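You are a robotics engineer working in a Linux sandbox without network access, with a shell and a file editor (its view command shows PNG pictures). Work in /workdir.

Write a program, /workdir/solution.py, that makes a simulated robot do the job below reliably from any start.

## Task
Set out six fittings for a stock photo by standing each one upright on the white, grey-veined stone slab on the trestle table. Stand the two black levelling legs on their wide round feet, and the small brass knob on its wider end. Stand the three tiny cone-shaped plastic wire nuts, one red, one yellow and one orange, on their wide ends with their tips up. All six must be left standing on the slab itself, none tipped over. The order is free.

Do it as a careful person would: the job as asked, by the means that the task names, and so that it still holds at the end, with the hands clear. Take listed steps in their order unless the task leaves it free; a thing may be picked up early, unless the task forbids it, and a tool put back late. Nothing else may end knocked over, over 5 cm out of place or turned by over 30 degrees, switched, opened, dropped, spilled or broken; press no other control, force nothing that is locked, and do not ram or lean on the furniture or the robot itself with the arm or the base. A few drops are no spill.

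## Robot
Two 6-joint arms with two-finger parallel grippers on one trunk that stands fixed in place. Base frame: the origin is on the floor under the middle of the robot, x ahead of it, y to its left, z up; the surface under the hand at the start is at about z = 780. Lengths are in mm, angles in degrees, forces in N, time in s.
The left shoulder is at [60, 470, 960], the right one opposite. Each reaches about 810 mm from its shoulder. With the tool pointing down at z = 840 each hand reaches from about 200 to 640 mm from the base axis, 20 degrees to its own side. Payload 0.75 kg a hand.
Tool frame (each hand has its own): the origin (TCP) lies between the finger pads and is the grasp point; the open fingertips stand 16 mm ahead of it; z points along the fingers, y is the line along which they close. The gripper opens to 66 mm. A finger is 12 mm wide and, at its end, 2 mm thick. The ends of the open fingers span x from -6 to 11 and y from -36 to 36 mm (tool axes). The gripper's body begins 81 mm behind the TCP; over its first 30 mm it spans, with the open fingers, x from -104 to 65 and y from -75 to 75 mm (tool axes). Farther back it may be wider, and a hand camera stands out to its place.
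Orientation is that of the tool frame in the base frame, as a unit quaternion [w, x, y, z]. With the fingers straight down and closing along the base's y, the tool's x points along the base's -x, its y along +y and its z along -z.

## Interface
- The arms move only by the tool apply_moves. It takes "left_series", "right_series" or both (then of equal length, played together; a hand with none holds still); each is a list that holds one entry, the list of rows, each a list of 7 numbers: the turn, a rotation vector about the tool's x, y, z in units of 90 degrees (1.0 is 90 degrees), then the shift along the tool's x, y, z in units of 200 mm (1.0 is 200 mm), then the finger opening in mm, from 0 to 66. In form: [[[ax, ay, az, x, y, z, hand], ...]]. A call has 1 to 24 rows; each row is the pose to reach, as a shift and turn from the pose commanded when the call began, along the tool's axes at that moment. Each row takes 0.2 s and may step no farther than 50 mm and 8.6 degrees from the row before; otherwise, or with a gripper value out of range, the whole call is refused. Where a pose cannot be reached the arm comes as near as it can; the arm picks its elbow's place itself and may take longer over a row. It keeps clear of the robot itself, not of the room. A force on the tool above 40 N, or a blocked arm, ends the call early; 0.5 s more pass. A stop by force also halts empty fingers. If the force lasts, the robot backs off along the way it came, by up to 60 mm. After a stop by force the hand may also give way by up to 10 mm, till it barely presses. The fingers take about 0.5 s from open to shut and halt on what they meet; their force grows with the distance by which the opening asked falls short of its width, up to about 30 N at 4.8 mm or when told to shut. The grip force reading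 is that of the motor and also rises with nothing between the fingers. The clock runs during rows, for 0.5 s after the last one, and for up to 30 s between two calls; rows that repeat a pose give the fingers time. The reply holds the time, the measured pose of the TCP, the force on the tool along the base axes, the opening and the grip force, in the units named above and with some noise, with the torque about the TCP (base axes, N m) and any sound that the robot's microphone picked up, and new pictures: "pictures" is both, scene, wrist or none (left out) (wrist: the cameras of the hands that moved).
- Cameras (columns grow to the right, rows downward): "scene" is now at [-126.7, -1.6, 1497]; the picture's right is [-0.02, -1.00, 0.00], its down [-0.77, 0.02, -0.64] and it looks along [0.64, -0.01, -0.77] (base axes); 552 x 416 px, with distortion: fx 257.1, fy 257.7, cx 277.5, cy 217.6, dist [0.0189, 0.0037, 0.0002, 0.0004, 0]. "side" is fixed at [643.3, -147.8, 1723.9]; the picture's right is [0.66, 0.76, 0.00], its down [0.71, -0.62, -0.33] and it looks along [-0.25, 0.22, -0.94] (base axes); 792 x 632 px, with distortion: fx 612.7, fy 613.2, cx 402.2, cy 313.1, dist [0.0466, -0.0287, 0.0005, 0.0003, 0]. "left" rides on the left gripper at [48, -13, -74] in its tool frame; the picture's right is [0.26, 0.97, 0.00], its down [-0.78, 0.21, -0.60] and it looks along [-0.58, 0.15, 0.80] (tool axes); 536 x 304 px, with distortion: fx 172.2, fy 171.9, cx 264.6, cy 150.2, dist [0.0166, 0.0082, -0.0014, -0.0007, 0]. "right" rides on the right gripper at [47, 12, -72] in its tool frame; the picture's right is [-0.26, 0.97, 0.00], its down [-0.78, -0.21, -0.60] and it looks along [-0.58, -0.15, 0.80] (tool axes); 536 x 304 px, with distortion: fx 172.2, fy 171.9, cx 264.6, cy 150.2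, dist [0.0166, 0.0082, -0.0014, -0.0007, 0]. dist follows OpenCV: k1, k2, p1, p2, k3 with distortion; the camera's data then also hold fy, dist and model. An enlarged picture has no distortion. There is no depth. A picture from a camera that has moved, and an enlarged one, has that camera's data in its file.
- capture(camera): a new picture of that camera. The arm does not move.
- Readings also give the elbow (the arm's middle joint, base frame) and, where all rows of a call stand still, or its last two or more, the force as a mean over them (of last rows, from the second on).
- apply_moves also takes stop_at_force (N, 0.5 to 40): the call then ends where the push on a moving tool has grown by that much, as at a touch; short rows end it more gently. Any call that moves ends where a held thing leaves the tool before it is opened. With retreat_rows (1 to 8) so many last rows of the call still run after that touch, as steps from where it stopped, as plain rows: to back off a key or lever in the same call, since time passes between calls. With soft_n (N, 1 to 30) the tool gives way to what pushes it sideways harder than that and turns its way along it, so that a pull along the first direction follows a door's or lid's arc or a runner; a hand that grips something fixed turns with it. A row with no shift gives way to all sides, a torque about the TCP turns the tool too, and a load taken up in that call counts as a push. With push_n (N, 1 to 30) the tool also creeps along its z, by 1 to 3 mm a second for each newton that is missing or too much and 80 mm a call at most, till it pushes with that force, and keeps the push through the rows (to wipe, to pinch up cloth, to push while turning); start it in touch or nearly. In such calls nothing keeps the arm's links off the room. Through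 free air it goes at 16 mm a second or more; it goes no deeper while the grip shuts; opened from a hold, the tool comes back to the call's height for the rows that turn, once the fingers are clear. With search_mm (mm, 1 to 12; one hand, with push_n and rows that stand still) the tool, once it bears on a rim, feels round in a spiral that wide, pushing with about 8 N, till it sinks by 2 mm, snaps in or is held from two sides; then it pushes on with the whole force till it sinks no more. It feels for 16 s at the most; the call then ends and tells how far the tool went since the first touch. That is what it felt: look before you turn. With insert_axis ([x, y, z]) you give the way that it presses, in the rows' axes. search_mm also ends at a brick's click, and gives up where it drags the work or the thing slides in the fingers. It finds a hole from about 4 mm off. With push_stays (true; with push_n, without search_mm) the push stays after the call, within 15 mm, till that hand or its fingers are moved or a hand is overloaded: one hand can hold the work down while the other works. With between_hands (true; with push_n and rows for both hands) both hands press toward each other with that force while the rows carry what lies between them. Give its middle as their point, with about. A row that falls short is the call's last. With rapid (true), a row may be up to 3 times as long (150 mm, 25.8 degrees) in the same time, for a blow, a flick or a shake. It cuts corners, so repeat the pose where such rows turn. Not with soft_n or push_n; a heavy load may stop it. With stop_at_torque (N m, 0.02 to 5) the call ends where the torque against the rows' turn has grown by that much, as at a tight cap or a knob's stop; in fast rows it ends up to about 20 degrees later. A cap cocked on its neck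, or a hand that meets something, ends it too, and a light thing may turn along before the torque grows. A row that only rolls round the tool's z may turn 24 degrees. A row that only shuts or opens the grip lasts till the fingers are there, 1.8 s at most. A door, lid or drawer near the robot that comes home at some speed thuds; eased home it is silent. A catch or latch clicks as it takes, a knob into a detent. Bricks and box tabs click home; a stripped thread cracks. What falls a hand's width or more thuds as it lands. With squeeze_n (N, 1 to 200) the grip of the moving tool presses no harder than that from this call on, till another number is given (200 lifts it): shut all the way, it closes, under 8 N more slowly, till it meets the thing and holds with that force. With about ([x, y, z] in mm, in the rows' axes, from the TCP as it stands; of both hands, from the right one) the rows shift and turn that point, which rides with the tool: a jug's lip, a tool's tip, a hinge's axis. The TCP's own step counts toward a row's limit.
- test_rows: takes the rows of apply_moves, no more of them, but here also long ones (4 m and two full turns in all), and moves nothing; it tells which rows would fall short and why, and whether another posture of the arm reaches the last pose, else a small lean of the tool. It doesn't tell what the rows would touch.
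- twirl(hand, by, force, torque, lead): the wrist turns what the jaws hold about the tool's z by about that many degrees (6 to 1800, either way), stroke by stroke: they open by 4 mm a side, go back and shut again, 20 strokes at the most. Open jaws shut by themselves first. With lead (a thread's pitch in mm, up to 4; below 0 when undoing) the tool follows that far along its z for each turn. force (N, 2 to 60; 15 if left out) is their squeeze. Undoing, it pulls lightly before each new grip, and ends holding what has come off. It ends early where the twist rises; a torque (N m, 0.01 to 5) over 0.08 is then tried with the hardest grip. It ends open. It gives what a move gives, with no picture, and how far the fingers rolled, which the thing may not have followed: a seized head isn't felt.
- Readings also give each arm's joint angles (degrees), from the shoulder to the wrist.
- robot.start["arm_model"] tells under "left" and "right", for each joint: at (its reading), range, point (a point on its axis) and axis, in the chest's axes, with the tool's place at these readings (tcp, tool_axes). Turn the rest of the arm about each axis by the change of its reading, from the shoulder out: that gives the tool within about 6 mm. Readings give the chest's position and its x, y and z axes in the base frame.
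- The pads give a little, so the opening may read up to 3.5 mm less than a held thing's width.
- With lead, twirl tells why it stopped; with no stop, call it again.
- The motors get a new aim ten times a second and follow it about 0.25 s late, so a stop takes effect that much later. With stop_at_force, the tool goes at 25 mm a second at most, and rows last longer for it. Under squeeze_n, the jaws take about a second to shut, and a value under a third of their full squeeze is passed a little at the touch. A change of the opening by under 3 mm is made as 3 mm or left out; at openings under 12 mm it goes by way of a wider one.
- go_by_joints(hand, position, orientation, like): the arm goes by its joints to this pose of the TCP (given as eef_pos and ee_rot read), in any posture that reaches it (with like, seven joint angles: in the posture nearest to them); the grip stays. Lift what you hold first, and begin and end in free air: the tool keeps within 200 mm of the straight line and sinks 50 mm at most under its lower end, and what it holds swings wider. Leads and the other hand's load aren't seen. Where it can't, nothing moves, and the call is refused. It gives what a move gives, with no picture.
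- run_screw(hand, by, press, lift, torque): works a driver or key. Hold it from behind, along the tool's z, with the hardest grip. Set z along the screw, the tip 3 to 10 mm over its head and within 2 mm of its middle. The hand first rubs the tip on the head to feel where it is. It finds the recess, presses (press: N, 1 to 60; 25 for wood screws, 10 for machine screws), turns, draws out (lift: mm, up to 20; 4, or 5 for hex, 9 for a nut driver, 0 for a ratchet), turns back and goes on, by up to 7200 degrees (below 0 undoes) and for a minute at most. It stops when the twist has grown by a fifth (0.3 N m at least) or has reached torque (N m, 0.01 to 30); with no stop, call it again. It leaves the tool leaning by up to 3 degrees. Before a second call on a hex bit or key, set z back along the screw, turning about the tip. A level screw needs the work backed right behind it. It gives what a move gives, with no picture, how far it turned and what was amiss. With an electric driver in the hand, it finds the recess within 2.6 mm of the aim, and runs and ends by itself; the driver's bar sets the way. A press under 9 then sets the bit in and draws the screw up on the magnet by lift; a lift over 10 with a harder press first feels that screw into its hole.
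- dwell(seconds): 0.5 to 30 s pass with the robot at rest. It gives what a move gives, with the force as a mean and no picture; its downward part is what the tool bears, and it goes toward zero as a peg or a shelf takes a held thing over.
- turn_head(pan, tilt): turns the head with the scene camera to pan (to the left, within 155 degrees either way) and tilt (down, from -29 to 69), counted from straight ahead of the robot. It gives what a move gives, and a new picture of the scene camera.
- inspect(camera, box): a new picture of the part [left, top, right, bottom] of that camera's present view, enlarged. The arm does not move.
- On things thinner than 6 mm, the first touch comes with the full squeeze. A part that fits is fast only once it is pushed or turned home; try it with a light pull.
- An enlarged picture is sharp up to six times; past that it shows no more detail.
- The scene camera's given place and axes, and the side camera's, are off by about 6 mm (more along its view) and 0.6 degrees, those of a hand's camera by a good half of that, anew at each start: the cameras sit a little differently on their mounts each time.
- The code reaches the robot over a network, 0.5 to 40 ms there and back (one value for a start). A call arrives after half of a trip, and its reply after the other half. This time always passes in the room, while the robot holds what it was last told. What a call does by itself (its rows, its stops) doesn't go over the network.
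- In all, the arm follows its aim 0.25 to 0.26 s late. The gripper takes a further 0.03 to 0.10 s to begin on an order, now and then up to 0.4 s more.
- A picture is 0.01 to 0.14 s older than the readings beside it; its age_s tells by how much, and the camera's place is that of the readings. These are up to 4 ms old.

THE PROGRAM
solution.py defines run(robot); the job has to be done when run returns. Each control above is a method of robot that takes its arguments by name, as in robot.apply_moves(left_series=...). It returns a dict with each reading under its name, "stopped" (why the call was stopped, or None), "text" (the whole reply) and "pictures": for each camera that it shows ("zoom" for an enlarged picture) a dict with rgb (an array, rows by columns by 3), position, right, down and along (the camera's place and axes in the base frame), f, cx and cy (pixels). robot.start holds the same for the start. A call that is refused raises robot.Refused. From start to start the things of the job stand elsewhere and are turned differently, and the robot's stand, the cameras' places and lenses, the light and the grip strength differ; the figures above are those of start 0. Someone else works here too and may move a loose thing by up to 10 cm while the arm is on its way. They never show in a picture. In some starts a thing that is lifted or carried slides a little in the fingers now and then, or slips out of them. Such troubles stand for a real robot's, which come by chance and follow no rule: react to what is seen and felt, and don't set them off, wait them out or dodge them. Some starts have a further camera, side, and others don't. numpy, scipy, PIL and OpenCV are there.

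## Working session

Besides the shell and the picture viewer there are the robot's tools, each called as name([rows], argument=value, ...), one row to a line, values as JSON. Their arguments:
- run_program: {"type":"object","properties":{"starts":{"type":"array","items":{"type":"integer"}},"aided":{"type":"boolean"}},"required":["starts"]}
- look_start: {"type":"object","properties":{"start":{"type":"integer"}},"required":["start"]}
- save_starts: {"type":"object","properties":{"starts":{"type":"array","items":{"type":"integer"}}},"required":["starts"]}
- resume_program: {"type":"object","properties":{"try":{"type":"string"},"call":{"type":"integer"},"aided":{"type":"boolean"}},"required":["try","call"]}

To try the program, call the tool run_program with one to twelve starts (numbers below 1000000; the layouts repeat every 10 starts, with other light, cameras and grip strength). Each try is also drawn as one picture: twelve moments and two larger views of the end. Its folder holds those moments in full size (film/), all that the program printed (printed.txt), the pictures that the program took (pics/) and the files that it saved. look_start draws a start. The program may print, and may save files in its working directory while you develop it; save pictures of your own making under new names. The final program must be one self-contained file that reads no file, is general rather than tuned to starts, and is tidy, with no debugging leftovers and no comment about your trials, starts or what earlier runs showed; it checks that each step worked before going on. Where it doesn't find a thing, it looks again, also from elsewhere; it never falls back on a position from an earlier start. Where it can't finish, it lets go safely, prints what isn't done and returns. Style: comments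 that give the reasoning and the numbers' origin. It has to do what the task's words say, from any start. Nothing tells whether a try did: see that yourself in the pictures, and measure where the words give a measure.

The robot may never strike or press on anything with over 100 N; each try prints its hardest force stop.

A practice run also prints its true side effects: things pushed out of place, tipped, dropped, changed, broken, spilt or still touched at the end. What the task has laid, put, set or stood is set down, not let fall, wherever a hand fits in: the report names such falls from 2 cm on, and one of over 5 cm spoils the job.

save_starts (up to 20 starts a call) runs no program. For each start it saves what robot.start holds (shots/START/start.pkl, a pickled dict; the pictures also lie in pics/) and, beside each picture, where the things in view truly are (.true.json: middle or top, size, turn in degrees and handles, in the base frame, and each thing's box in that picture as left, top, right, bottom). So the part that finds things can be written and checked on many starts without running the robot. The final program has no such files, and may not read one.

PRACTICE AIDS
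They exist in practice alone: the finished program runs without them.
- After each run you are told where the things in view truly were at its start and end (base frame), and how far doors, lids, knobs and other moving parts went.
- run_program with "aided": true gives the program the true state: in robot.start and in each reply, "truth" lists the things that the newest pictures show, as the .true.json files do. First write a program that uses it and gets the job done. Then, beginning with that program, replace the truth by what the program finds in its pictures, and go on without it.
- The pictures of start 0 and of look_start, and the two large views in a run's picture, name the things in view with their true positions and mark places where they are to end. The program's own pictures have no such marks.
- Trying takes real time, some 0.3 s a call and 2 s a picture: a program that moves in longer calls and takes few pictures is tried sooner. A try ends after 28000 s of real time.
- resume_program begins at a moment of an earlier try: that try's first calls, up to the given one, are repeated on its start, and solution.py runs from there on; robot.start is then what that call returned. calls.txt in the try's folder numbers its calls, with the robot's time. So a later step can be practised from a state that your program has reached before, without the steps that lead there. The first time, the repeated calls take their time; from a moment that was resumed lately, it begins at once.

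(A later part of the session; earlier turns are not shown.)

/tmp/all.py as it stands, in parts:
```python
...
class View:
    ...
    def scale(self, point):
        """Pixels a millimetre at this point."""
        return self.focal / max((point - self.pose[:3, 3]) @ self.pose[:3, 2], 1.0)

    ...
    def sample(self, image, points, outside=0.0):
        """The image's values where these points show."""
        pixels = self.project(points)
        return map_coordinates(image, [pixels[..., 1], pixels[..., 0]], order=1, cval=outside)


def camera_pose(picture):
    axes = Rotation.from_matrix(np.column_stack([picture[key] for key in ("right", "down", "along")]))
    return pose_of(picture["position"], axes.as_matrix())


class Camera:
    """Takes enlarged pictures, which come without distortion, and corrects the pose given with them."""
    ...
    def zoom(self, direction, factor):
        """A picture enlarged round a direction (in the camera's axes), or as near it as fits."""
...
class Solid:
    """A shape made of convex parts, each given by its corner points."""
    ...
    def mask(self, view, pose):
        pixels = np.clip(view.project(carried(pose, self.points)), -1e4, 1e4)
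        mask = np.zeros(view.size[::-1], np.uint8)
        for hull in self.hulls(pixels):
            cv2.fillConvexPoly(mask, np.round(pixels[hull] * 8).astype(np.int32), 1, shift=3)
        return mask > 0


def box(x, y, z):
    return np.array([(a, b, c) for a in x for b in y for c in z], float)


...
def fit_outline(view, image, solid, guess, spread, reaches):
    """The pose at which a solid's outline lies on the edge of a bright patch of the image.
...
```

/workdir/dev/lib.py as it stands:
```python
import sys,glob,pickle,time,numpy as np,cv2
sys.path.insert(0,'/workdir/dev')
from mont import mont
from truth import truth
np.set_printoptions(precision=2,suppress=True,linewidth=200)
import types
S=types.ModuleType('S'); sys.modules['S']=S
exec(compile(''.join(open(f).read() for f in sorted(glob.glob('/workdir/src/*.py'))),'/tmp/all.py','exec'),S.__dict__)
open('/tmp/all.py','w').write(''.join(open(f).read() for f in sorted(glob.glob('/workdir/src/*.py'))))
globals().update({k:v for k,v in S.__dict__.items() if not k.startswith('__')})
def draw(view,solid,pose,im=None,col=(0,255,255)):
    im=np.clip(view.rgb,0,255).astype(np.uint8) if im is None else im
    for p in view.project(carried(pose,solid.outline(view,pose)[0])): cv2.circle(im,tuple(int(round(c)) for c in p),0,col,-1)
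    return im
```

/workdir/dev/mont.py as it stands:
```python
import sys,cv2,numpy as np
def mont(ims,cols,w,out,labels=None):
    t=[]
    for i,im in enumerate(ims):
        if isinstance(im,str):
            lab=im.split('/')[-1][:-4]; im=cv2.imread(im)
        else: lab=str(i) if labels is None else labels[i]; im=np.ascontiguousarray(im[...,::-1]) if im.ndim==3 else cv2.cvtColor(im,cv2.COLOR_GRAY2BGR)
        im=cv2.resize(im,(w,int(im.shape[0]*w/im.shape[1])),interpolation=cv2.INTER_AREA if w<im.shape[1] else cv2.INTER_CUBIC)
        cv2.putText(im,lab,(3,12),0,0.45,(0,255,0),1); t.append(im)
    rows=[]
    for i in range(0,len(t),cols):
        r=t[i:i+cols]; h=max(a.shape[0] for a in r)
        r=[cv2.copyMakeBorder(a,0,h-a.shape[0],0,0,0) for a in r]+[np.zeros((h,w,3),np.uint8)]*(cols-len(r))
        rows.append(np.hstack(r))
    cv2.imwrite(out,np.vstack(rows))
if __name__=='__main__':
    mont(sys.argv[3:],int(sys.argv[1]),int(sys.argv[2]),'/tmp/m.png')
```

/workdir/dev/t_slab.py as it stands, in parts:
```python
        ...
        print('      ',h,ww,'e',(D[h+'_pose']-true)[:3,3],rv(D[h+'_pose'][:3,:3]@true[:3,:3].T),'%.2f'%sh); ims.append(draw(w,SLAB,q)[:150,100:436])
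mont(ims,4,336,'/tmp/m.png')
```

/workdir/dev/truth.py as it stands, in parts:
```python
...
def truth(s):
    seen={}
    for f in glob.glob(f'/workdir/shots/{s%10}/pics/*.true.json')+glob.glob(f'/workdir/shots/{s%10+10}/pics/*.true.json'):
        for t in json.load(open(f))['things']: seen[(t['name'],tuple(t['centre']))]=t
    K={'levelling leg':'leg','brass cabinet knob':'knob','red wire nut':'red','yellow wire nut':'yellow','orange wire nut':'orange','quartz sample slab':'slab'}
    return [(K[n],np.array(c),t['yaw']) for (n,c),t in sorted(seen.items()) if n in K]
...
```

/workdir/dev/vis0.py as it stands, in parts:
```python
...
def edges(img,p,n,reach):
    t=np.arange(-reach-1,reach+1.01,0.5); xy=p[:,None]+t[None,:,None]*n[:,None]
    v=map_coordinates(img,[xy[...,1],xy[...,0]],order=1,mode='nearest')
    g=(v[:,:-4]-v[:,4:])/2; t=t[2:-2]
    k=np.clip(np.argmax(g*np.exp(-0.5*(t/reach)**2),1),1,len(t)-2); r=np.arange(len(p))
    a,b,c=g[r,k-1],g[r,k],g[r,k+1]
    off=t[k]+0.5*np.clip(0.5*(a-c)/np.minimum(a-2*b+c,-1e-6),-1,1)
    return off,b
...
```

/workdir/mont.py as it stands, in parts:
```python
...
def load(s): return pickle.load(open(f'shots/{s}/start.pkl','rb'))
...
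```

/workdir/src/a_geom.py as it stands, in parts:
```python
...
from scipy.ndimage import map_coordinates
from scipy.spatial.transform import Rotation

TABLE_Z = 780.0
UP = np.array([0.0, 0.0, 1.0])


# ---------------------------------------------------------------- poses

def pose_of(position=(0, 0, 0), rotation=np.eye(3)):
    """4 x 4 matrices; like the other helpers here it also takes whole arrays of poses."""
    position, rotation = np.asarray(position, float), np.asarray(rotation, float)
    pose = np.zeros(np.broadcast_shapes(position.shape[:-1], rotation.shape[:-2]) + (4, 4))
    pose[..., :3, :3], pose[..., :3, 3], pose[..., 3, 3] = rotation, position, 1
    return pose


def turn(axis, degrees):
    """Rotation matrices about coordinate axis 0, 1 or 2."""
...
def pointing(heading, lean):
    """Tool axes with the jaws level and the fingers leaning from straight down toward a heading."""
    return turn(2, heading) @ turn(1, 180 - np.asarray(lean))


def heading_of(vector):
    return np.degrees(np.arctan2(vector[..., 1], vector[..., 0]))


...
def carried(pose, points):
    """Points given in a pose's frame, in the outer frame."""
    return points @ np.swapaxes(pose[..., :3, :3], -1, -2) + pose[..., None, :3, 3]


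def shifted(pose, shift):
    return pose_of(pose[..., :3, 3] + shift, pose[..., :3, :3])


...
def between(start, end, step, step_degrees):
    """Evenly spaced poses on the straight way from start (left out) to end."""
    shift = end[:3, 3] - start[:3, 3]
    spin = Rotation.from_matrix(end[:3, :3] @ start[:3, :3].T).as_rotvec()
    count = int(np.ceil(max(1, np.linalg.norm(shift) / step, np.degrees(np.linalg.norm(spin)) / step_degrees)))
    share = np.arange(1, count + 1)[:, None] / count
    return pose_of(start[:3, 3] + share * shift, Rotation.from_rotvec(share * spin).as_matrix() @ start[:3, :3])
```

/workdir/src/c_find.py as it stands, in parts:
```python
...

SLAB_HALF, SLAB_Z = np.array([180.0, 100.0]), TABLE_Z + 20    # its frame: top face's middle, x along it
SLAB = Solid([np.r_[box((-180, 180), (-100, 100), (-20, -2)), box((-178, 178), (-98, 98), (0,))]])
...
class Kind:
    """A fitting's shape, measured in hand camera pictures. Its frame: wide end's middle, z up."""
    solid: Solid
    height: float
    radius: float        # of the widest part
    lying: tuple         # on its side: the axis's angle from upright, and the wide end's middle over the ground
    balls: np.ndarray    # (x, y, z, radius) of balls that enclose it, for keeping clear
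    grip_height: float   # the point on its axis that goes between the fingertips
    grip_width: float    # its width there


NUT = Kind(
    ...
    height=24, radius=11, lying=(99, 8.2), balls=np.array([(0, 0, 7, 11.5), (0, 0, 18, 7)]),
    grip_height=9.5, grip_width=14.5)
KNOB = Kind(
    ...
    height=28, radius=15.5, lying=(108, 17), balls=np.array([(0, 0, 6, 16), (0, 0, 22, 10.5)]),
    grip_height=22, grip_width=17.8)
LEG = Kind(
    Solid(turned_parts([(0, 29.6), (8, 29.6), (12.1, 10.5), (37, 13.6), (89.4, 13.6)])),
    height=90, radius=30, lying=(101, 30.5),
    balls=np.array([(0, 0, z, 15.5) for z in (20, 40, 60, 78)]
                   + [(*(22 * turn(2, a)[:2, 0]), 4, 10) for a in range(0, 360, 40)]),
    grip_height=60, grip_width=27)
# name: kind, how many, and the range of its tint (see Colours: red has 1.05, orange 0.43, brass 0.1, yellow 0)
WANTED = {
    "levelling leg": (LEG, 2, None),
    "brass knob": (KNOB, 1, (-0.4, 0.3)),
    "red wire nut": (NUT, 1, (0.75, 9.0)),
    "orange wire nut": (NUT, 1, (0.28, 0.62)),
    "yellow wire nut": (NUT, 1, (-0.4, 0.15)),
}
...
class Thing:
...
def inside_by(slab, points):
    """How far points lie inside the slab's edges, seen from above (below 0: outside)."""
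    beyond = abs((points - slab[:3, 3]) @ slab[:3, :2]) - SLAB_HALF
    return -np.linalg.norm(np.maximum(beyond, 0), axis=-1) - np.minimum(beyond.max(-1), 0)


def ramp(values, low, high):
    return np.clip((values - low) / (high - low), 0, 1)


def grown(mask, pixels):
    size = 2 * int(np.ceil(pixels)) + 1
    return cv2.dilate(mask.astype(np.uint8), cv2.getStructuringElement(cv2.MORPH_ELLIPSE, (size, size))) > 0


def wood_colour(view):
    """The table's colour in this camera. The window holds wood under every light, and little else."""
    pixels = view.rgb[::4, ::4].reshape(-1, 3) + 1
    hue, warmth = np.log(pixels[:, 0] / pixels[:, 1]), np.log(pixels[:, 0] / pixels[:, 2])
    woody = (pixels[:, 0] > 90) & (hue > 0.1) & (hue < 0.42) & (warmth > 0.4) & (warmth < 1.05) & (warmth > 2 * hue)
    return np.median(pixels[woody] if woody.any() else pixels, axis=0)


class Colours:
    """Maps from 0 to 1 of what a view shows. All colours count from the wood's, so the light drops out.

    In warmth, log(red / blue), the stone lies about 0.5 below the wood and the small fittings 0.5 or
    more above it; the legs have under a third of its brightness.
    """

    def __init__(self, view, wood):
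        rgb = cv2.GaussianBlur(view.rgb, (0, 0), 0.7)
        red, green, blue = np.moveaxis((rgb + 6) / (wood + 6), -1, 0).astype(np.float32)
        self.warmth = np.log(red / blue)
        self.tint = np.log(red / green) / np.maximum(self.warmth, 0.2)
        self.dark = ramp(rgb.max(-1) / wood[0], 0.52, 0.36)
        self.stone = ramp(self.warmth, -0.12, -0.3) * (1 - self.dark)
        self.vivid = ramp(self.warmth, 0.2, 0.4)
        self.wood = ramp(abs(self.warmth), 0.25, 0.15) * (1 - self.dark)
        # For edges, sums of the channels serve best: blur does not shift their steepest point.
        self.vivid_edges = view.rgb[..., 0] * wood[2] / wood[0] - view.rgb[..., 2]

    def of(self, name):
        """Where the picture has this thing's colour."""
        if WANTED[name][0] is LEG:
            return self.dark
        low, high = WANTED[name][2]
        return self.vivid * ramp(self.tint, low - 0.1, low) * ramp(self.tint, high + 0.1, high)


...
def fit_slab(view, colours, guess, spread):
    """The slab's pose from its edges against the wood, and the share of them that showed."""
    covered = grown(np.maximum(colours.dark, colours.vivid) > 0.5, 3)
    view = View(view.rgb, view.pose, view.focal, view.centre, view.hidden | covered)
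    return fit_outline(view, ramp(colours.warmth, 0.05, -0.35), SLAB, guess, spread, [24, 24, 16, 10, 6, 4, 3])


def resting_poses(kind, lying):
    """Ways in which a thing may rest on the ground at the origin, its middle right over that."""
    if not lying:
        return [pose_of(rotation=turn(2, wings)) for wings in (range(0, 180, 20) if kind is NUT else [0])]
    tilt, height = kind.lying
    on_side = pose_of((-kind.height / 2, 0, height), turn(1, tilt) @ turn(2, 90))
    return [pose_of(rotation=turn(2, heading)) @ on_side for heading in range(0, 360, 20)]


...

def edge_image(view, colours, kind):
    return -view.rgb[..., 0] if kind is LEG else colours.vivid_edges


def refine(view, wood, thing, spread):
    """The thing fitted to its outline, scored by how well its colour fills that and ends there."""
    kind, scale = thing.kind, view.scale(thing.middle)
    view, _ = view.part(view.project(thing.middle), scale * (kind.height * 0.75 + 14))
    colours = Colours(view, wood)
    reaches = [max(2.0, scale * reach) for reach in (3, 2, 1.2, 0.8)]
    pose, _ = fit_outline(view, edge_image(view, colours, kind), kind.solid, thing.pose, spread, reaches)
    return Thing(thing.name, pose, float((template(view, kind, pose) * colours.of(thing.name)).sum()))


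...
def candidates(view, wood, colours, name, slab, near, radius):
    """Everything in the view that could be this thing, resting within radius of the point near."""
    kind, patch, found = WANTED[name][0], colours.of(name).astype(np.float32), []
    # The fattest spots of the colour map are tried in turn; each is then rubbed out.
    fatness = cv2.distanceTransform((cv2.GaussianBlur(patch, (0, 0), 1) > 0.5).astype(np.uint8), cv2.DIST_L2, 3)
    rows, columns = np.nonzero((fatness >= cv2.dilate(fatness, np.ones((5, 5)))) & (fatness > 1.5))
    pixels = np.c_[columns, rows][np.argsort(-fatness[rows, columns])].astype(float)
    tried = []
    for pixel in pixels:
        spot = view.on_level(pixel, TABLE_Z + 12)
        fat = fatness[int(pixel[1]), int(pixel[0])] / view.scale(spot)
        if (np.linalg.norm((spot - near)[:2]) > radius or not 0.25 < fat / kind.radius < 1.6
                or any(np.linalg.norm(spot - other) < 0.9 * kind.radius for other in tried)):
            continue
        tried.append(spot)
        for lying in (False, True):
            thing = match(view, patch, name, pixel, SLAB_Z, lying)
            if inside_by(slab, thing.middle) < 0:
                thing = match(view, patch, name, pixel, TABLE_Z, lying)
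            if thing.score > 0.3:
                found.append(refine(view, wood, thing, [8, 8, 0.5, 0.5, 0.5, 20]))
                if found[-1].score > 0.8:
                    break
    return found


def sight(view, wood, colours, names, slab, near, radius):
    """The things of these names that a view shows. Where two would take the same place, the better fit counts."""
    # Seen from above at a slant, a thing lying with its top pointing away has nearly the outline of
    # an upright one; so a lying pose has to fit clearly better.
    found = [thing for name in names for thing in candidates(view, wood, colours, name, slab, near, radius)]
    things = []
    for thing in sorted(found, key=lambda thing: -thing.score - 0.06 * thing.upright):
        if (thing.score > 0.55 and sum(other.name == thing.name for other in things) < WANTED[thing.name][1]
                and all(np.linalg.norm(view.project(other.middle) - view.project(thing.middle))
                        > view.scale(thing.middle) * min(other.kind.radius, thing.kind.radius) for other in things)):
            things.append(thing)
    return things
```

```bash
cd /workdir; python3 - <<'EOF'
s=open('src/c_find.py').read()
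a=s.index('def wood_colour(view):'); b=s.index('class Colours:')
s=s[:a]+'''def wood_colour(view, points):
    """The table's colour in this camera, from points that mostly lie on its bare top."""
    pixels = np.stack([view.sample(view.rgb[..., channel], points) for channel in range(3)], -1) + 1
    hue, warmth = np.log(pixels[:, 0] / pixels[:, 1]), np.log(pixels[:, 0] / pixels[:, 2])
    woody = (pixels[:, 0] > 70) & (hue > 0.05) & (hue < 0.45) & (warmth > 0.35) & (warmth < 1.15)
    if woody.sum() < 30:
        raise Setback("the table does not show")
    return np.median(pixels[woody], axis=0)


'''+s[b:]
s=s.replace("self.dark = ramp(rgb.max(-1) / wood[0], 0.52, 0.36)","self.dark = ramp(rgb.max(-1) / np.percentile(rgb[::3, ::3, 0], 80), 0.5, 0.34)")
s=s.replace('''    grip_width: float    # its width there
''','''    grip_width: float    # its width there
    least_score: float   # of a true sighting; look-alikes among the tools on the table stay below it
''')
s=s.replace("grip_width=14.5)","grip_width=14.5, least_score=0.62)").replace("grip_width=17.8)","grip_width=17.8, least_score=0.58)").replace("grip_width=27)","grip_width=27, least_score=0.75)")
s=s.replace("(thing.score > 0.55 and sum","(thing.score > thing.kind.least_score\n                and sum")
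s=s.replace("[8, 8, 0.5, 0.5, 0.5, 20]","RESTING_SPREAD")
s=s.replace('''def resting_poses(kind, lying):''','''RESTING_SPREAD = [8, 8, 5, 1, 1, 20]    # what is unsure about the pose of a thing at rest, as in fit_outline


def resting_poses(kind, lying):''')
s=s.replace('''def edge_image(view, colours, kind):
    return -view.rgb[..., 0] if kind is LEG else colours.vivid_edges


''','')
s=s.replace('''    pose, _ = fit_outline(view, edge_image(view, colours, kind), kind.solid''','''    image = -view.rgb[..., 0] if kind is LEG else colours.vivid_edges
    pose, _ = fit_outline(view, image, kind.solid''')
s=s.replace('''def sight(view, wood, colours, names, slab, near, radius):''','''def sight(view, wood, names, slab, near, radius):''')
s=s.replace('''    found = [thing for name in names''','''    colours = Colours(view, wood)
    found = [thing for name in names''')
s=s.replace('''SLAB_HALF, SLAB_Z =''','''# Points 15 mm apart on the part of the table that the arms can work on.
WORK_AREA = np.mgrid[250:850:15, -600:650:15, TABLE_Z:TABLE_Z + 1].reshape(3, -1).T
SLAB_HALF, SLAB_Z =''')
open('src/c_find.py','w').write(s)
s=open('src/a_geom.py').read()
s=s.replace('''UP = np.array([0.0, 0.0, 1.0])
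''','''UP = np.array([0.0, 0.0, 1.0])


class Setback(Exception):
    """A step did not go as planned, so the table has to be surveyed anew."""
''').replace("from scipy.spatial.transform","from scipy.spatial.distance import cdist\nfrom scipy.spatial.transform")
open('src/a_geom.py','w').write(s)
EOF
cat > src/d_arm.py <<'EOF'


# ---------------------------------------------------------------- the arms

# Links as robot.start["arm_model"] gives them: the upper arm (its elbow is set off by 11.2 degrees),
# the forearm up to the wrist's middle, and the hand from there to the TCP.
UPPER_ARM, ELBOW_OFFSET, FOREARM, HAND = 305.85, 11.227, 300.0, 199.7
# The joints' ranges, less room for the commands that lead them. The wrist is kept from straightening,
# where small moves of the tool take large ones of the joints, and so is the elbow, where besides the
# joints' friction reads as a force on the tool large enough to stop the arm.
JOINT_LOW = np.array([-100, -80, 29, -120, 10, -165])
JOINT_HIGH = np.array([130, 66, 165, 120, 115, 165])
PARKED = np.array([-10.0, -15, 100, 0, 70, 0])    # raised, and out of the head camera's view of the table
OPEN = 66.0
PINCH = np.array([3.3, 0, 13])    # the middle of the fingertips' faces, which meet a thing first


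def fingers(opening, length=40):
    """The ends of the two fingers in the tool's frame: wedges, as measured in the hand cameras."""
    tip = np.array([(8.35, 0.06, 16), (8.35, 1.65, 16), (-1.32, -0.15, 15.4), (-1.32, 1.44, 15.4)])
    flare = np.array([(0.19, 0.11, -1), (0.19, 0.47, -1), (-0.38, 0.11, -1), (-0.38, 0.47, -1)])
    wedge = np.r_[tip, tip + length * flare] + [0, opening / 2, 0]
    return Solid([wedge, wedge * [1, -1, 1]])


def lead(joints):
    """How far a command has to lead each joint (degrees): to bear gravity, and to overcome friction.

    Fitted to commanded and measured angles over the workspace; it is the same for both arms.
    """
    upper, fore, hand = np.sin(np.radians(np.cumsum(joints[[1, 2, 4]]) + [ELBOW_OFFSET, 0, 0]))
    gravity = [-0.03, -1.365 * upper - 0.396 * fore - 0.451 * hand, -0.673 * fore + 0.642 * hand, 0, -0.45 * hand, 0.1]
    return np.array(gravity), np.array([0.15, 0.585 + 0.908 * upper, 0.42, 0.22, 0.38, 0.25])


class Arm:
    """One arm with its hand camera. Poses are true ones, in the survey's frame, unless called readings."""

    def __init__(self, robot, side):
        self.robot, self.side = robot, side
        self.sign = -1 if side == "left" else 1
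        self.shoulder = np.array([60.0, -470 * self.sign, 960])
        self.camera = Camera(robot, side)
        self.reply, self.opening = robot.start, OPEN
        self.command = self.reading    # what the next rows count from
        self.camera_in_tool = np.linalg.inv(self.reading) @ camera_pose(robot.start["pictures"][side])
        # The readings are off by up to 1 cm and 6 degrees, nearly alike all over the table.
        self.shift, self.tilt = np.zeros(3), np.eye(3)
        self.finger_fit, self.wood = 0.0, None

    @property
    def reading(self):
        w, x, y, z = self.reply[self.side + "_ee_rot"]
        return pose_of(self.reply[self.side + "_eef_pos"], Rotation.from_quat([x, y, z, w]).as_matrix())

    @property
    def pose(self):
        return pose_of(self.reading[:3, 3] + self.shift, self.tilt @ self.reading[:3, :3])

    @property
    def joints(self):
        return self.joints_at(self.pose)

    @property
    def width(self):
        return self.reply[self.side + "_gripper_width"]

    def reading_at(self, joints):
        waist = turn(2, self.sign * joints[0])
        upper, fore = waist @ turn(1, joints[1] + ELBOW_OFFSET), waist @ turn(1, joints[1] + joints[2])
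        axes = fore @ turn(2, self.sign * joints[3]) @ turn(1, joints[4]) @ turn(2, self.sign * joints[5])
        return pose_of(self.shoulder + UPPER_ARM * upper[:, 2] + FOREARM * fore[:, 2] + HAND * axes[:, 2], axes)

    def joints_at(self, pose):
        """Joint angles with the elbow up; beyond its reach the arm is stretched toward the pose."""
        axes = self.tilt.T @ pose[..., :3, :3]
        wrist = pose[..., :3, 3] - self.shift - HAND * axes[..., 2] - self.shoulder
        span = np.linalg.norm(wrist, axis=-1)

        def angle(cosine):
            return np.degrees(np.arccos(np.clip(cosine, -1, 1)))

        waist, slope = heading_of(wrist), angle(wrist[..., 2] / span)
        upper = slope - angle((span ** 2 + UPPER_ARM ** 2 - FOREARM ** 2) / (2 * UPPER_ARM * span)) - ELBOW_OFFSET
        fore = slope + angle((span ** 2 + FOREARM ** 2 - UPPER_ARM ** 2) / (2 * FOREARM * span))
        rest = turn(1, -fore) @ turn(2, -waist) @ axes
        return np.stack([self.sign * waist, upper, fore - upper, self.sign * heading_of(rest[..., :, 2]),
                         angle(rest[..., 2, 2]), self.sign * heading_of(rest[..., 2, :] * [-1, 1, 1])], -1)

    def slack(self, pose):
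        """Degrees left to the nearest joint bound; below 0 the pose is out of reach."""
        joints = self.joints_at(pose)
        return np.minimum(joints - JOINT_LOW, JOINT_HIGH - joints).min(-1)

    def accept(self, reply, command):
        self.reply, self.command = reply, command
        if reply["stopped"]:
            self.command = self.reading    # the robot has given up its command for the measured pose
            raise Setback(reply["stopped"])

    def swing(self, joints):
        """A long move high over the table, by the joints."""
        gravity, friction = lead(joints)
        joints = joints + gravity + friction * np.clip(joints - self.joints, -1, 1)
        command = self.reading_at(joints)
        orientation = np.roll(Rotation.from_matrix(command[:3, :3]).as_quat(), 1)
        self.accept(self.robot.go_by_joints(hand=self.side, position=command[:3, 3].tolist(),
                                            orientation=orientation.tolist(), like=np.insert(joints, 2, 0).tolist()), command)

    def send(self, commands, **options):
        steps = np.linalg.inv(self.command) @ commands
        spins = Rotation.from_matrix(steps[:, :3, :3]).as_rotvec() / (np.pi / 2)
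        rows = np.c_[spins, steps[:, :3, 3] / 200, np.full(len(steps), self.opening)]
        self.accept(self.robot.apply_moves(**{self.side + "_series": [rows.tolist()]}, **options), commands[-1])

    def play(self, path):
        """Command these joint angles one after the other, a row for each (more if a row is too long)."""
        commands = [self.command]
        for joints in path:
            commands.extend(between(commands[-1], self.reading_at(joints), 48, 8.3))
        for first in range(1, len(commands), 24):
            self.send(np.array(commands[first:first + 24]))

    def glide(self, *goals, step=12):
        """Follow straight lines through the goals, step mm a row, to within a millimetre or two.

        Each joint's command leads it by its friction; the last row takes that lead away again, so
        that the arm rests without creeping.
        """
        poses = [self.pose]
        for goal in goals:
            poses.extend(between(poses[-1], goal, step, 4))
        path = self.joints_at(np.array(poses))
        low, high = np.minimum(JOINT_LOW - 8, path[0] - 1), np.maximum(JOINT_HIGH + 3, path[0] + 1)
        if (path < low).any() or (path > high).any():
            raise Setback(f"the {self.side} arm cannot follow that way")
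        commands = []
        for before, joints in zip(path, path[1:]):
            gravity, friction = lead(joints)
            commands.append(joints + gravity + friction * np.clip((joints - before) / 0.05, -1, 1))
        self.play(commands + [commands[-1], path[-1] + gravity])

    def touch_down(self, most):
        """Sink till something bears the hand up, most mm at the most, and tell whether that happened.

        The force readings drown a light touch in friction, but the joints are soft (0.46 N a mm): the
        shoulder alone is lowered, and when the tool has fallen 5 mm behind it presses with about 2 N.
        """
        joints, start = self.joints, self.pose[2, 3]
        gravity, friction = lead(joints)
        lever = np.linalg.norm((self.pose[:3, 3] - self.shoulder)[:2])
        behind = 0.0
        for asked in np.arange(2, most + 8, 2):
            self.play([joints + gravity + np.eye(6)[1] * (friction[1] + np.degrees(asked / lever))])
            behind = asked - (start - self.pose[2, 3])
            if behind > 5:
                break
        self.play([self.joints + gravity])
        return behind > 5

    def set_fingers(self, opening, rows=2, **options):
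        self.opening = float(opening)
        self.send(np.array([self.command] * rows), **options)

    def look(self, point, width):
        """A hand camera picture of a point, about width mm high at its distance."""
        local = carried(np.linalg.inv(self.pose @ self.camera_in_tool @ self.camera.mount), point[None])[0]
        view = self.camera.zoom(local, self.camera.size[1] * local[2] / (self.camera.focal * width))
        view.pose = self.pose @ np.linalg.inv(self.reading) @ view.pose
        # Beyond 70 mm the fingers are out of the picture; 1 mm is added round them for blur.
        view.hidden = grown(fingers(self.width, 70).mask(view, self.pose), view.scale(self.pose[:3, 3]))
        return view

    def find_camera(self):
        """The camera sits up to 12 mm off its given place; the fingertips in its picture tell where."""
        view = self.look(carried(self.pose, 3 * UP[None])[0], 56)
        view.hidden[:] = False
        seen, share = fit_outline(view, -view.rgb[..., 0], fingers(self.width), self.pose,
                                  [6, 6, 6, 0.01, 0.01, 0.01], [40, 30, 20, 12, 8, 5, 4])
        if share > self.finger_fit:
            self.finger_fit = share
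            self.camera.mount = self.camera.mount @ pose_of((self.pose - seen)[:3, 3] @ view.pose[:3, :3])

    def align(self, slab):
        """Look at the slab, whose pose the survey gives, and so learn how the readings are off."""
        toward = turn(2, heading_of(slab[:3, 3] - self.shoulder))[:, 0]
        # From 210 mm above it and 260 mm short of its middle, all of it shows above the fingertips.
        pose = pose_of(slab[:3, 3] + 210 * UP - 260 * toward, pointing(heading_of(toward), 33))
        while self.joints_at(pose)[2] < 55:
            pose = shifted(pose, -10 * toward)
        self.swing(self.joints_at(pose))
        self.find_camera()
        view = self.look(slab[:3, 3], 2000)
        self.wood = wood_colour(view, WORK_AREA[abs(inside_by(slab, WORK_AREA) + 70) < 40])
        seen, share = fit_slab(view, Colours(view, self.wood), slab, [20, 20, 20, 4, 4, 4])
        true = slab @ np.linalg.inv(seen) @ self.pose
        if share < 0.8 or np.linalg.norm((true - self.reading)[:3, 3]) > 60:
            raise Setback(f"the {self.side} hand camera does not find the slab")
        self.shift, self.tilt = (true - self.reading)[:3, 3], true[:3, :3] @ self.reading[:3, :3].T
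EOF
cat > src/e_plan.py <<'EOF'


# ---------------------------------------------------------------- planning

CARRY_Z = SLAB_Z + 17    # a carried thing's underside: just clear of the slab, so that it cannot fall far
HIGH_Z = 945             # the TCP's height for long moves: the hand clears a leg that stands on the slab
LEANS = (8, 16, 24, 31, 38, 45)    # the farther the hand leans outward, the farther it reaches


def hand_balls(arm, opening):
    """(x, y, z, radius) of balls that enclose the hand, in the tool's frame; the fingertips come first."""
    finger = [(3, 2, 10, 7), (1, 6, -3, 11), (0, 11, -20, 15), (0, 17, -42, 19), (0, 18, -66, 22)]
    return np.array(
        [(x, side * (y + opening / 2), z, radius) for x, y, z, radius in finger for side in (1, -1)]
        + [(50, 13 * arm.sign, -78, 16), (47, 13 * arm.sign, -100, 19)]      # the camera on its stalk
        + [(0, y, -99, 28) for y in (-55, -28, 0, 28, 55)]                   # the fingers' rail
        + [(-48, 0, -108, 28), (-82, 0, -106, 28)]                           # the bracket opposite the camera
        + [(0, 0, z, 46) for z in (-135, -175, -215)], float)


def placed_balls(pose, balls):
    return np.c_[carried(pose, balls[:, :3]), balls[:, 3]]


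def backed(pose, distance):
    """The tool drawn back along its fingers."""
    return shifted(pose, -pose[..., :3, 2] * np.asarray(distance)[..., None])


def hovering(pose):
    return backed(pose, (HIGH_Z - pose[..., 2, 3]) / -pose[..., 2, 2])


def way_in(poses):
    """Poses along the straight way between each pose and the height for long moves (a new last axis)."""
    poses = poses[..., None, :, :]
    return shifted(poses, (hovering(poses) - poses)[..., :3, 3] * np.array([0, 0.12, 0.25, 0.45, 0.7, 1])[:, None])


def opening_for(kind):
    return kind.grip_width + 24


def grasp_pose(thing, axes):
    """The tool's pose, with these axes, that has the thing between the fingertips."""
    point = thing.pose[:3, 3] + thing.kind.grip_height * thing.pose[:3, 2]
    return pose_of(point - axes @ PINCH, axes)


def resting_on(spots, axes, kind, hold):
    """Tool poses with these axes at which the thing, held as hold, has just come down on the spots."""
    lowest = (axes[..., 2, :] @ carried(hold, kind.solid.points).T).min(-1)
    middle = axes @ carried(hold, kind.height / 2 * UP[None])[0]
    return pose_of(spots - middle * [1, 1, 0] - lowest[..., None] * UP, axes)


@dataclass
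class Scene:
    slab: np.ndarray
    things: list
    clutter: np.ndarray    # balls round whatever else lies on the table
    bare: np.ndarray       # spots on the table with nothing near them
    eye: np.ndarray        # where the head camera is

    def ground(self, point):
        return SLAB_Z if inside_by(self.slab, point) > 0 else TABLE_Z

    def is_done(self, thing):
        """It stands with all of its wide end on the slab's top."""
        return thing.upright and inside_by(self.slab, thing.pose[:3, 3]) > thing.kind.radius + 2

    def after(self, move):
        return replace(self, things=[move.result if thing is move.thing else thing for thing in self.things])

    def obstacles(self, thing):
        return np.concatenate([placed_balls(other.pose, other.kind.balls) for other in self.things if other is not thing]
                              + [self.clutter, [(0, 0, 0, 0)]])

    def room(self, poses, balls, thing, low=0, on_slab=False):
        """The least gap between the balls, carried at each pose, and everything but the thing.

        The first low balls may come down to the surface on which the thing rests. Heights are known
        better than places, so 7 mm less is enough over the table and the slab.
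        """
        centres, radii = carried(poses, balls[:, :3]), balls[:, 3]
        flat, obstacles = centres.reshape(-1, 3), self.obstacles(thing)
        near = ((obstacles[:, :3] > flat.min(0) - 110) & (obstacles[:, :3] < flat.max(0) + 110)).all(1)
        gaps = (cdist(flat, obstacles[near, :3]) - obstacles[near, 3]).min(1, initial=999).reshape(centres.shape[:-1])
        to_slab = np.hypot(np.minimum(inside_by(self.slab, centres), 0), np.maximum(centres[..., 2] - SLAB_Z, 0)) + 7
        to_table = centres[..., 2] - TABLE_Z + 7
        to_table[..., :low] = 999
        if on_slab:
            to_slab[..., :low] = 999
        return (np.minimum(gaps, np.minimum(to_slab, to_table)) - radii).min(-1)

    def spacing(self, spots, thing):
        """The gap between the thing, put on each spot, and the others as the head camera sees them."""
        def shadow(kind, places):
            away = (places - self.eye) * [1, 1, 0] * kind.height / (self.eye[2] - SLAB_Z - kind.height)
            return places[..., None, :2] + away[..., None, :2] * np.linspace(0, 1, 5)[:, None]

        def radii(kind):
            return np.r_[kind.radius, np.full(4, min(kind.radius, 14))]

        gaps = np.full(len(spots), 999.0)
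        for other in self.things:
            if other is not thing:
                apart = np.linalg.norm(shadow(thing.kind, spots)[:, :, None] - shadow(other.kind, other.middle), axis=-1)
                gaps = np.minimum(gaps, (apart - radii(thing.kind)[:, None] - radii(other.kind)).min((1, 2)))
        return gaps

    def slab_spots(self, kind):
        """Spots about 15 mm apart on which the thing stays at least 11 mm inside the slab's edges."""
        along, across = (np.linspace(-half, half, int(half / 7.5) + 1) for half in SLAB_HALF - kind.radius - 11)
        return carried(self.slab, box(along, across, (0,)))


@dataclass
class Move:
    thing: Thing
    arm: Arm
    grasp: np.ndarray    # the tool's pose as it takes the thing,
    way: list            # those through which it carries it,
    place: np.ndarray    # and that at which it lets go
    spot: np.ndarray
    cost: float

    @property
    def result(self):
        return Thing(self.thing.name, self.place @ np.linalg.inv(self.grasp) @ self.thing.pose)


def strain(arm, poses):
    """A cost for postures near the arm's bounds, above all a stretched elbow; infinite out of reach."""
    joints = arm.joints_at(poses)
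    slack = np.minimum(joints - JOINT_LOW, JOINT_HIGH - joints).min(-1)
    cost = 2.5 * ramp(joints[..., 2], 50, 29) + ramp(slack, 12, 0) + (joints[..., 3] / 70) ** 2
    return np.where(slack >= 0, cost, np.inf)


def grasps(scene, arm, thing, lean, margin):
    """The tool poses with this lean at which the arm can take the thing, with their costs, best first."""
    headings = heading_of(thing.middle - arm.shoulder) + np.arange(-90, 91, 10)
    poses = grasp_pose(thing, pointing(headings, lean))
    costs = strain(arm, way_in(poses)).max(-1)
    poses, costs = poses[np.isfinite(costs)], costs[np.isfinite(costs)]
    if len(poses):
        room = scene.room(way_in(poses), hand_balls(arm, opening_for(thing.kind)), thing, 4,
                          scene.ground(thing.middle) == SLAB_Z).min(-1)
        poses, costs = poses[room > margin], (costs + 2 * ramp(room, 25, 5))[room > margin]
    return [(costs[k], poses[k]) for k in np.argsort(costs)]


def carrying_way(scene, arm, thing, grasp, place, spot, margin):
    """Poses that lift the thing, carry it clear of everything and end over its place; or None."""
    hold = np.linalg.inv(grasp) @ thing.pose
    balls = np.r_[placed_balls(hold, thing.kind.balls), hand_balls(arm, thing.kind.grip_width)]
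    low = len(thing.kind.balls) + 4
    start = shifted(grasp, (CARRY_Z - scene.ground(thing.middle)) * UP)
    end = shifted(place, (CARRY_Z - spot[2]) * UP)
    span = (end - start)[:3, 3]
    aside = np.cross(UP, span) / (np.linalg.norm(span) + 1e-6)
    halves = between(start, end, np.linalg.norm(span) / 3.99 + 1e-6, 999)
    detours = [[shifted(halves[k], aside * offset)] for offset in (40, -40, 80, -80, 130, -130) for k in (1, 0, 2)]
    for detour in [[]] + detours:
        way = [start] + detour + [end]
        poses = np.concatenate([between(a, b, 12, 6) for a, b in zip([grasp] + way, way + [place])])
        if arm.slack(poses).min() > -1 and scene.room(poses, balls, thing, low, True).min() > margin:
            return way
    return None


def best_move(scene, arms, thing, spots, liking, margin):
    """The cheapest way to put the thing on one of the spots, or None. liking only steers the choice."""
    kind, gaps = thing.kind, scene.spacing(spots, thing)
    spot_costs = (1.5 * ramp(gaps, 45, 15) + 2 * ramp(abs(inside_by(scene.slab, spots)) - kind.radius, 30, 10)
                  + np.linalg.norm(spots - thing.middle, axis=1) / 400)
    spots, spot_costs, liking = spots[gaps > margin], spot_costs[gaps > margin], liking[gaps > margin]
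    options = []
    for arm in arms:
        for lean in LEANS:
            picks = grasps(scene, arm, thing, lean, margin)
            if not picks or not len(spots):
                continue
            hold = np.linalg.inv(picks[0][1]) @ thing.pose
            headings = heading_of(spots - arm.shoulder) + np.array([0, -20, 20, -45, 45])[:, None]
            places = resting_on(spots, pointing(headings, lean), kind, hold)
            costs = picks[0][0] + strain(arm, places) + spot_costs + 1.5 * (lean / 45) ** 2
            options += [(costs[h, s] + liking[s], costs[h, s], arm, picks, places[h, s], spots[s])
                        for h, s in zip(*np.nonzero(np.isfinite(costs)))]
    options.sort(key=lambda option: option[0])
    tries = 0
    for _, cost, arm, picks, place, spot in options[:1500]:
        balls = hand_balls(arm, opening_for(kind))
        if scene.room(way_in(place), balls, thing, 4, spot[2] == SLAB_Z).min() < margin or arm.slack(way_in(place)).min() < 0:
            continue
        pick_cost, grasp = picks[tries // 2 % len(picks)]
        way = carrying_way(scene, arm, thing, grasp, place, spot, margin)
        if way is not None:
            return Move(thing, arm, grasp, way, place, spot, cost + pick_cost - picks[0][0] + 0.5 * (len(way) - 2))
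        tries += 1
        if tries > 12:
            break
    return None


def trial_plan(scene, arms, wishes, margin):
    """Move the things one by one in the wished order, each near its wished spot; put off what is blocked."""
    moves, wishes = [], list(wishes)
    while True:
        for wish in wishes:
            thing, aim, pull = wish
            spots = scene.slab_spots(thing.kind)
            move = best_move(scene, arms, thing, spots, pull * np.linalg.norm(spots - aim, axis=1), margin)
            if move is not None:
                moves.append(move)
                scene = scene.after(move)
                wishes = [other for other in wishes if other is not wish]
                break
        else:
            return moves


def plan(scene, arms, earlier, random, margin):
    """The best of several trial plans. What is placed first must not bar the way for the rest."""
    todo = [thing for thing in scene.things if not scene.is_done(thing)]
    # The first trial follows the earlier plan, as far as that is still good for the things as they are now.
    kept = [(thing, move.spot, 0.05) for move in earlier for thing in todo
            if thing.name == move.thing.name and np.linalg.norm(thing.middle - move.thing.middle) < 20]
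    plans = []
    for trial in range(14):
        wishes = kept if trial == 0 else []
        # Legs are in the way of everything else, so they mostly go first.
        rest = sorted((thing for thing in todo if all(thing is not wish[0] for wish in wishes)),
                      key=lambda thing: random.random() - 0.6 * (thing.kind is LEG))
        wishes = wishes + [(thing, random.choice(scene.slab_spots(thing.kind)), random.uniform(0, 0.015)) for thing in rest]
        plans.append(trial_plan(scene, arms, wishes, margin))
        if sum(len(moves) == len(todo) for moves in plans) >= (2 if len(kept) == len(todo) else 5):
            break
    return min(plans, key=lambda moves: sum(move.cost - 100 for move in moves))
EOF
cat > dev/t_plan.py <<'EOF'
from lib import *
class R: start=pickle.load(open('shots/0/start.pkl','rb'))
arms=[Arm(R,h) for h in ('left','right')]
N={'leg':'levelling leg','knob':'brass knob','red':'red wire nut','orange':'orange wire nut','yellow':'yellow wire nut'}
def scene_of(s):
    T=truth(s); _,c,yaw=[t for t in T if t[0]=='slab'][0]
    return Scene(pose_of(np.r_[c[:2],800],turn(2,yaw%180)),[Thing(N[k],pose_of(np.r_[c[:2],780],turn(2,y))) for k,c,y in T if k!='slab'],np.zeros((0,4)),np.zeros((0,3)),np.array([-127,0,1497.]))
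def show(sc,P):
    print('   ',' '.join('%s:%s l%d e%d c%.1f%s'%(m.thing.name.split()[0][:3],m.arm.side[0],round(np.degrees(np.arccos(-m.place[2,2]))),min(m.arm.joints_at(m.place)[2],m.arm.joints_at(m.grasp)[2]),m.cost,'*'*(len(m.way)-2)) for m in P))
def pic(sc,P):
    im=np.full((330,520,3),255,np.uint8); f=lambda p:(int(280-p[1]/2),int(420-p[0]/2))
    cv2.polylines(im,[np.array([f(p) for p in carried(sc.slab,np.array([(180,100,0),(180,-100,0),(-180,-100,0),(-180,100,0.)]))])],True,(0,0,0))
    for t in sc.things: cv2.circle(im,f(t.middle),int(t.kind.radius/2),(150,150,150),-1)
    for i,m in enumerate(P):
        col=(255,0,0) if m.arm.side=='left' else (0,0,255)
        cv2.circle(im,f(m.spot),int(m.thing.kind.radius/2),col,-1); cv2.polylines(im,[np.array([f(w[:3,3]) for w in m.way])],False,col); cv2.putText(im,str(i),f(m.thing.middle),0,0.4,(0,120,0))
    return im
if __name__=='__main__':
    ims=[]
    for s in range(10):
        sc=scene_of(s); t0=time.time(); P=plan(sc,arms,[],np.random.default_rng(s),12); print(s,len(P),'%.1fs'%(time.time()-t0),end=''); show(sc,P); ims.append(pic(sc,P))
    mont(ims,3,430,'/tmp/m.png')
EOF
OMP_NUM_THREADS=1 python3 dev/t_plan.py
```

```text
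0 6 0.9s    lev:l l24 e50 c1.0 lev:l l24 e58 c0.9 bra:r l31 e49 c1.5 red:l l8 e60 c1.5 yel:l l8 e55 c1.6 ora:l l31 e50 c2.4
1 6 0.7s    lev:l l8 e50 c1.2* ora:r l24 e51 c1.1 lev:l l24 e54 c2.5* bra:r l31 e54 c1.5 yel:r l16 e63 c1.4 red:l l8 e76 c2.2
2 6 0.9s    lev:l l24 e50 c1.8* bra:r l31 e52 c1.7 lev:l l38 e47 c3.1 yel:r l16 e49 c3.3 red:l l16 e69 c1.4 ora:l l31 e58 c4.2*
3 6 1.7s    lev:l l24 e49 c1.4 lev:l l45 e52 c2.6 red:l l24 e53 c1.4 bra:r l38 e51 c3.0 yel:l l38 e48 c5.4* ora:l l24 e61 c3.7*
4 6 0.7s    lev:l l38 e52 c2.4* bra:r l31 e48 c1.7 lev:l l24 e52 c0.9 red:l l8 e59 c3.3 yel:l l38 e45 c3.9 ora:l l16 e53 c4.2
5 6 0.6s    lev:l l8 e52 c0.4 lev:l l31 e54 c2.4* ora:l l8 e59 c2.3 yel:l l24 e56 c1.1 bra:l l45 e46 c3.4 red:l l16 e60 c2.1
6 6 0.5s    lev:l l16 e51 c1.0 lev:l l31 e48 c1.5 red:r l31 e53 c1.1 yel:r l45 e56 c4.3 bra:r l45 e48 c4.7 ora:r l24 e55 c4.1
7 6 0.5s    lev:l l16 e55 c0.9 yel:r l24 e53 c0.8 lev:l l24 e49 c1.1 bra:r l38 e48 c2.9 ora:l l8 e63 c2.4* red:l l8 e77 c1.9
8 6 0.5s    lev:l l45 e51 c2.8 lev:r l38 e51 c1.9 red:r l16 e53 c0.6 yel:r l8 e57 c1.8 ora:r l24 e51 c2.8 bra:r l31 e52 c1.8
9 6 0.7s    lev:l l16 e49 c1.8* lev:l l8 e73 c0.4 yel:l l24 e53 c0.8 ora:l l24 e59 c1.3 red:l l8 e74 c1.8 bra:l l38 e60 c3.6*
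```

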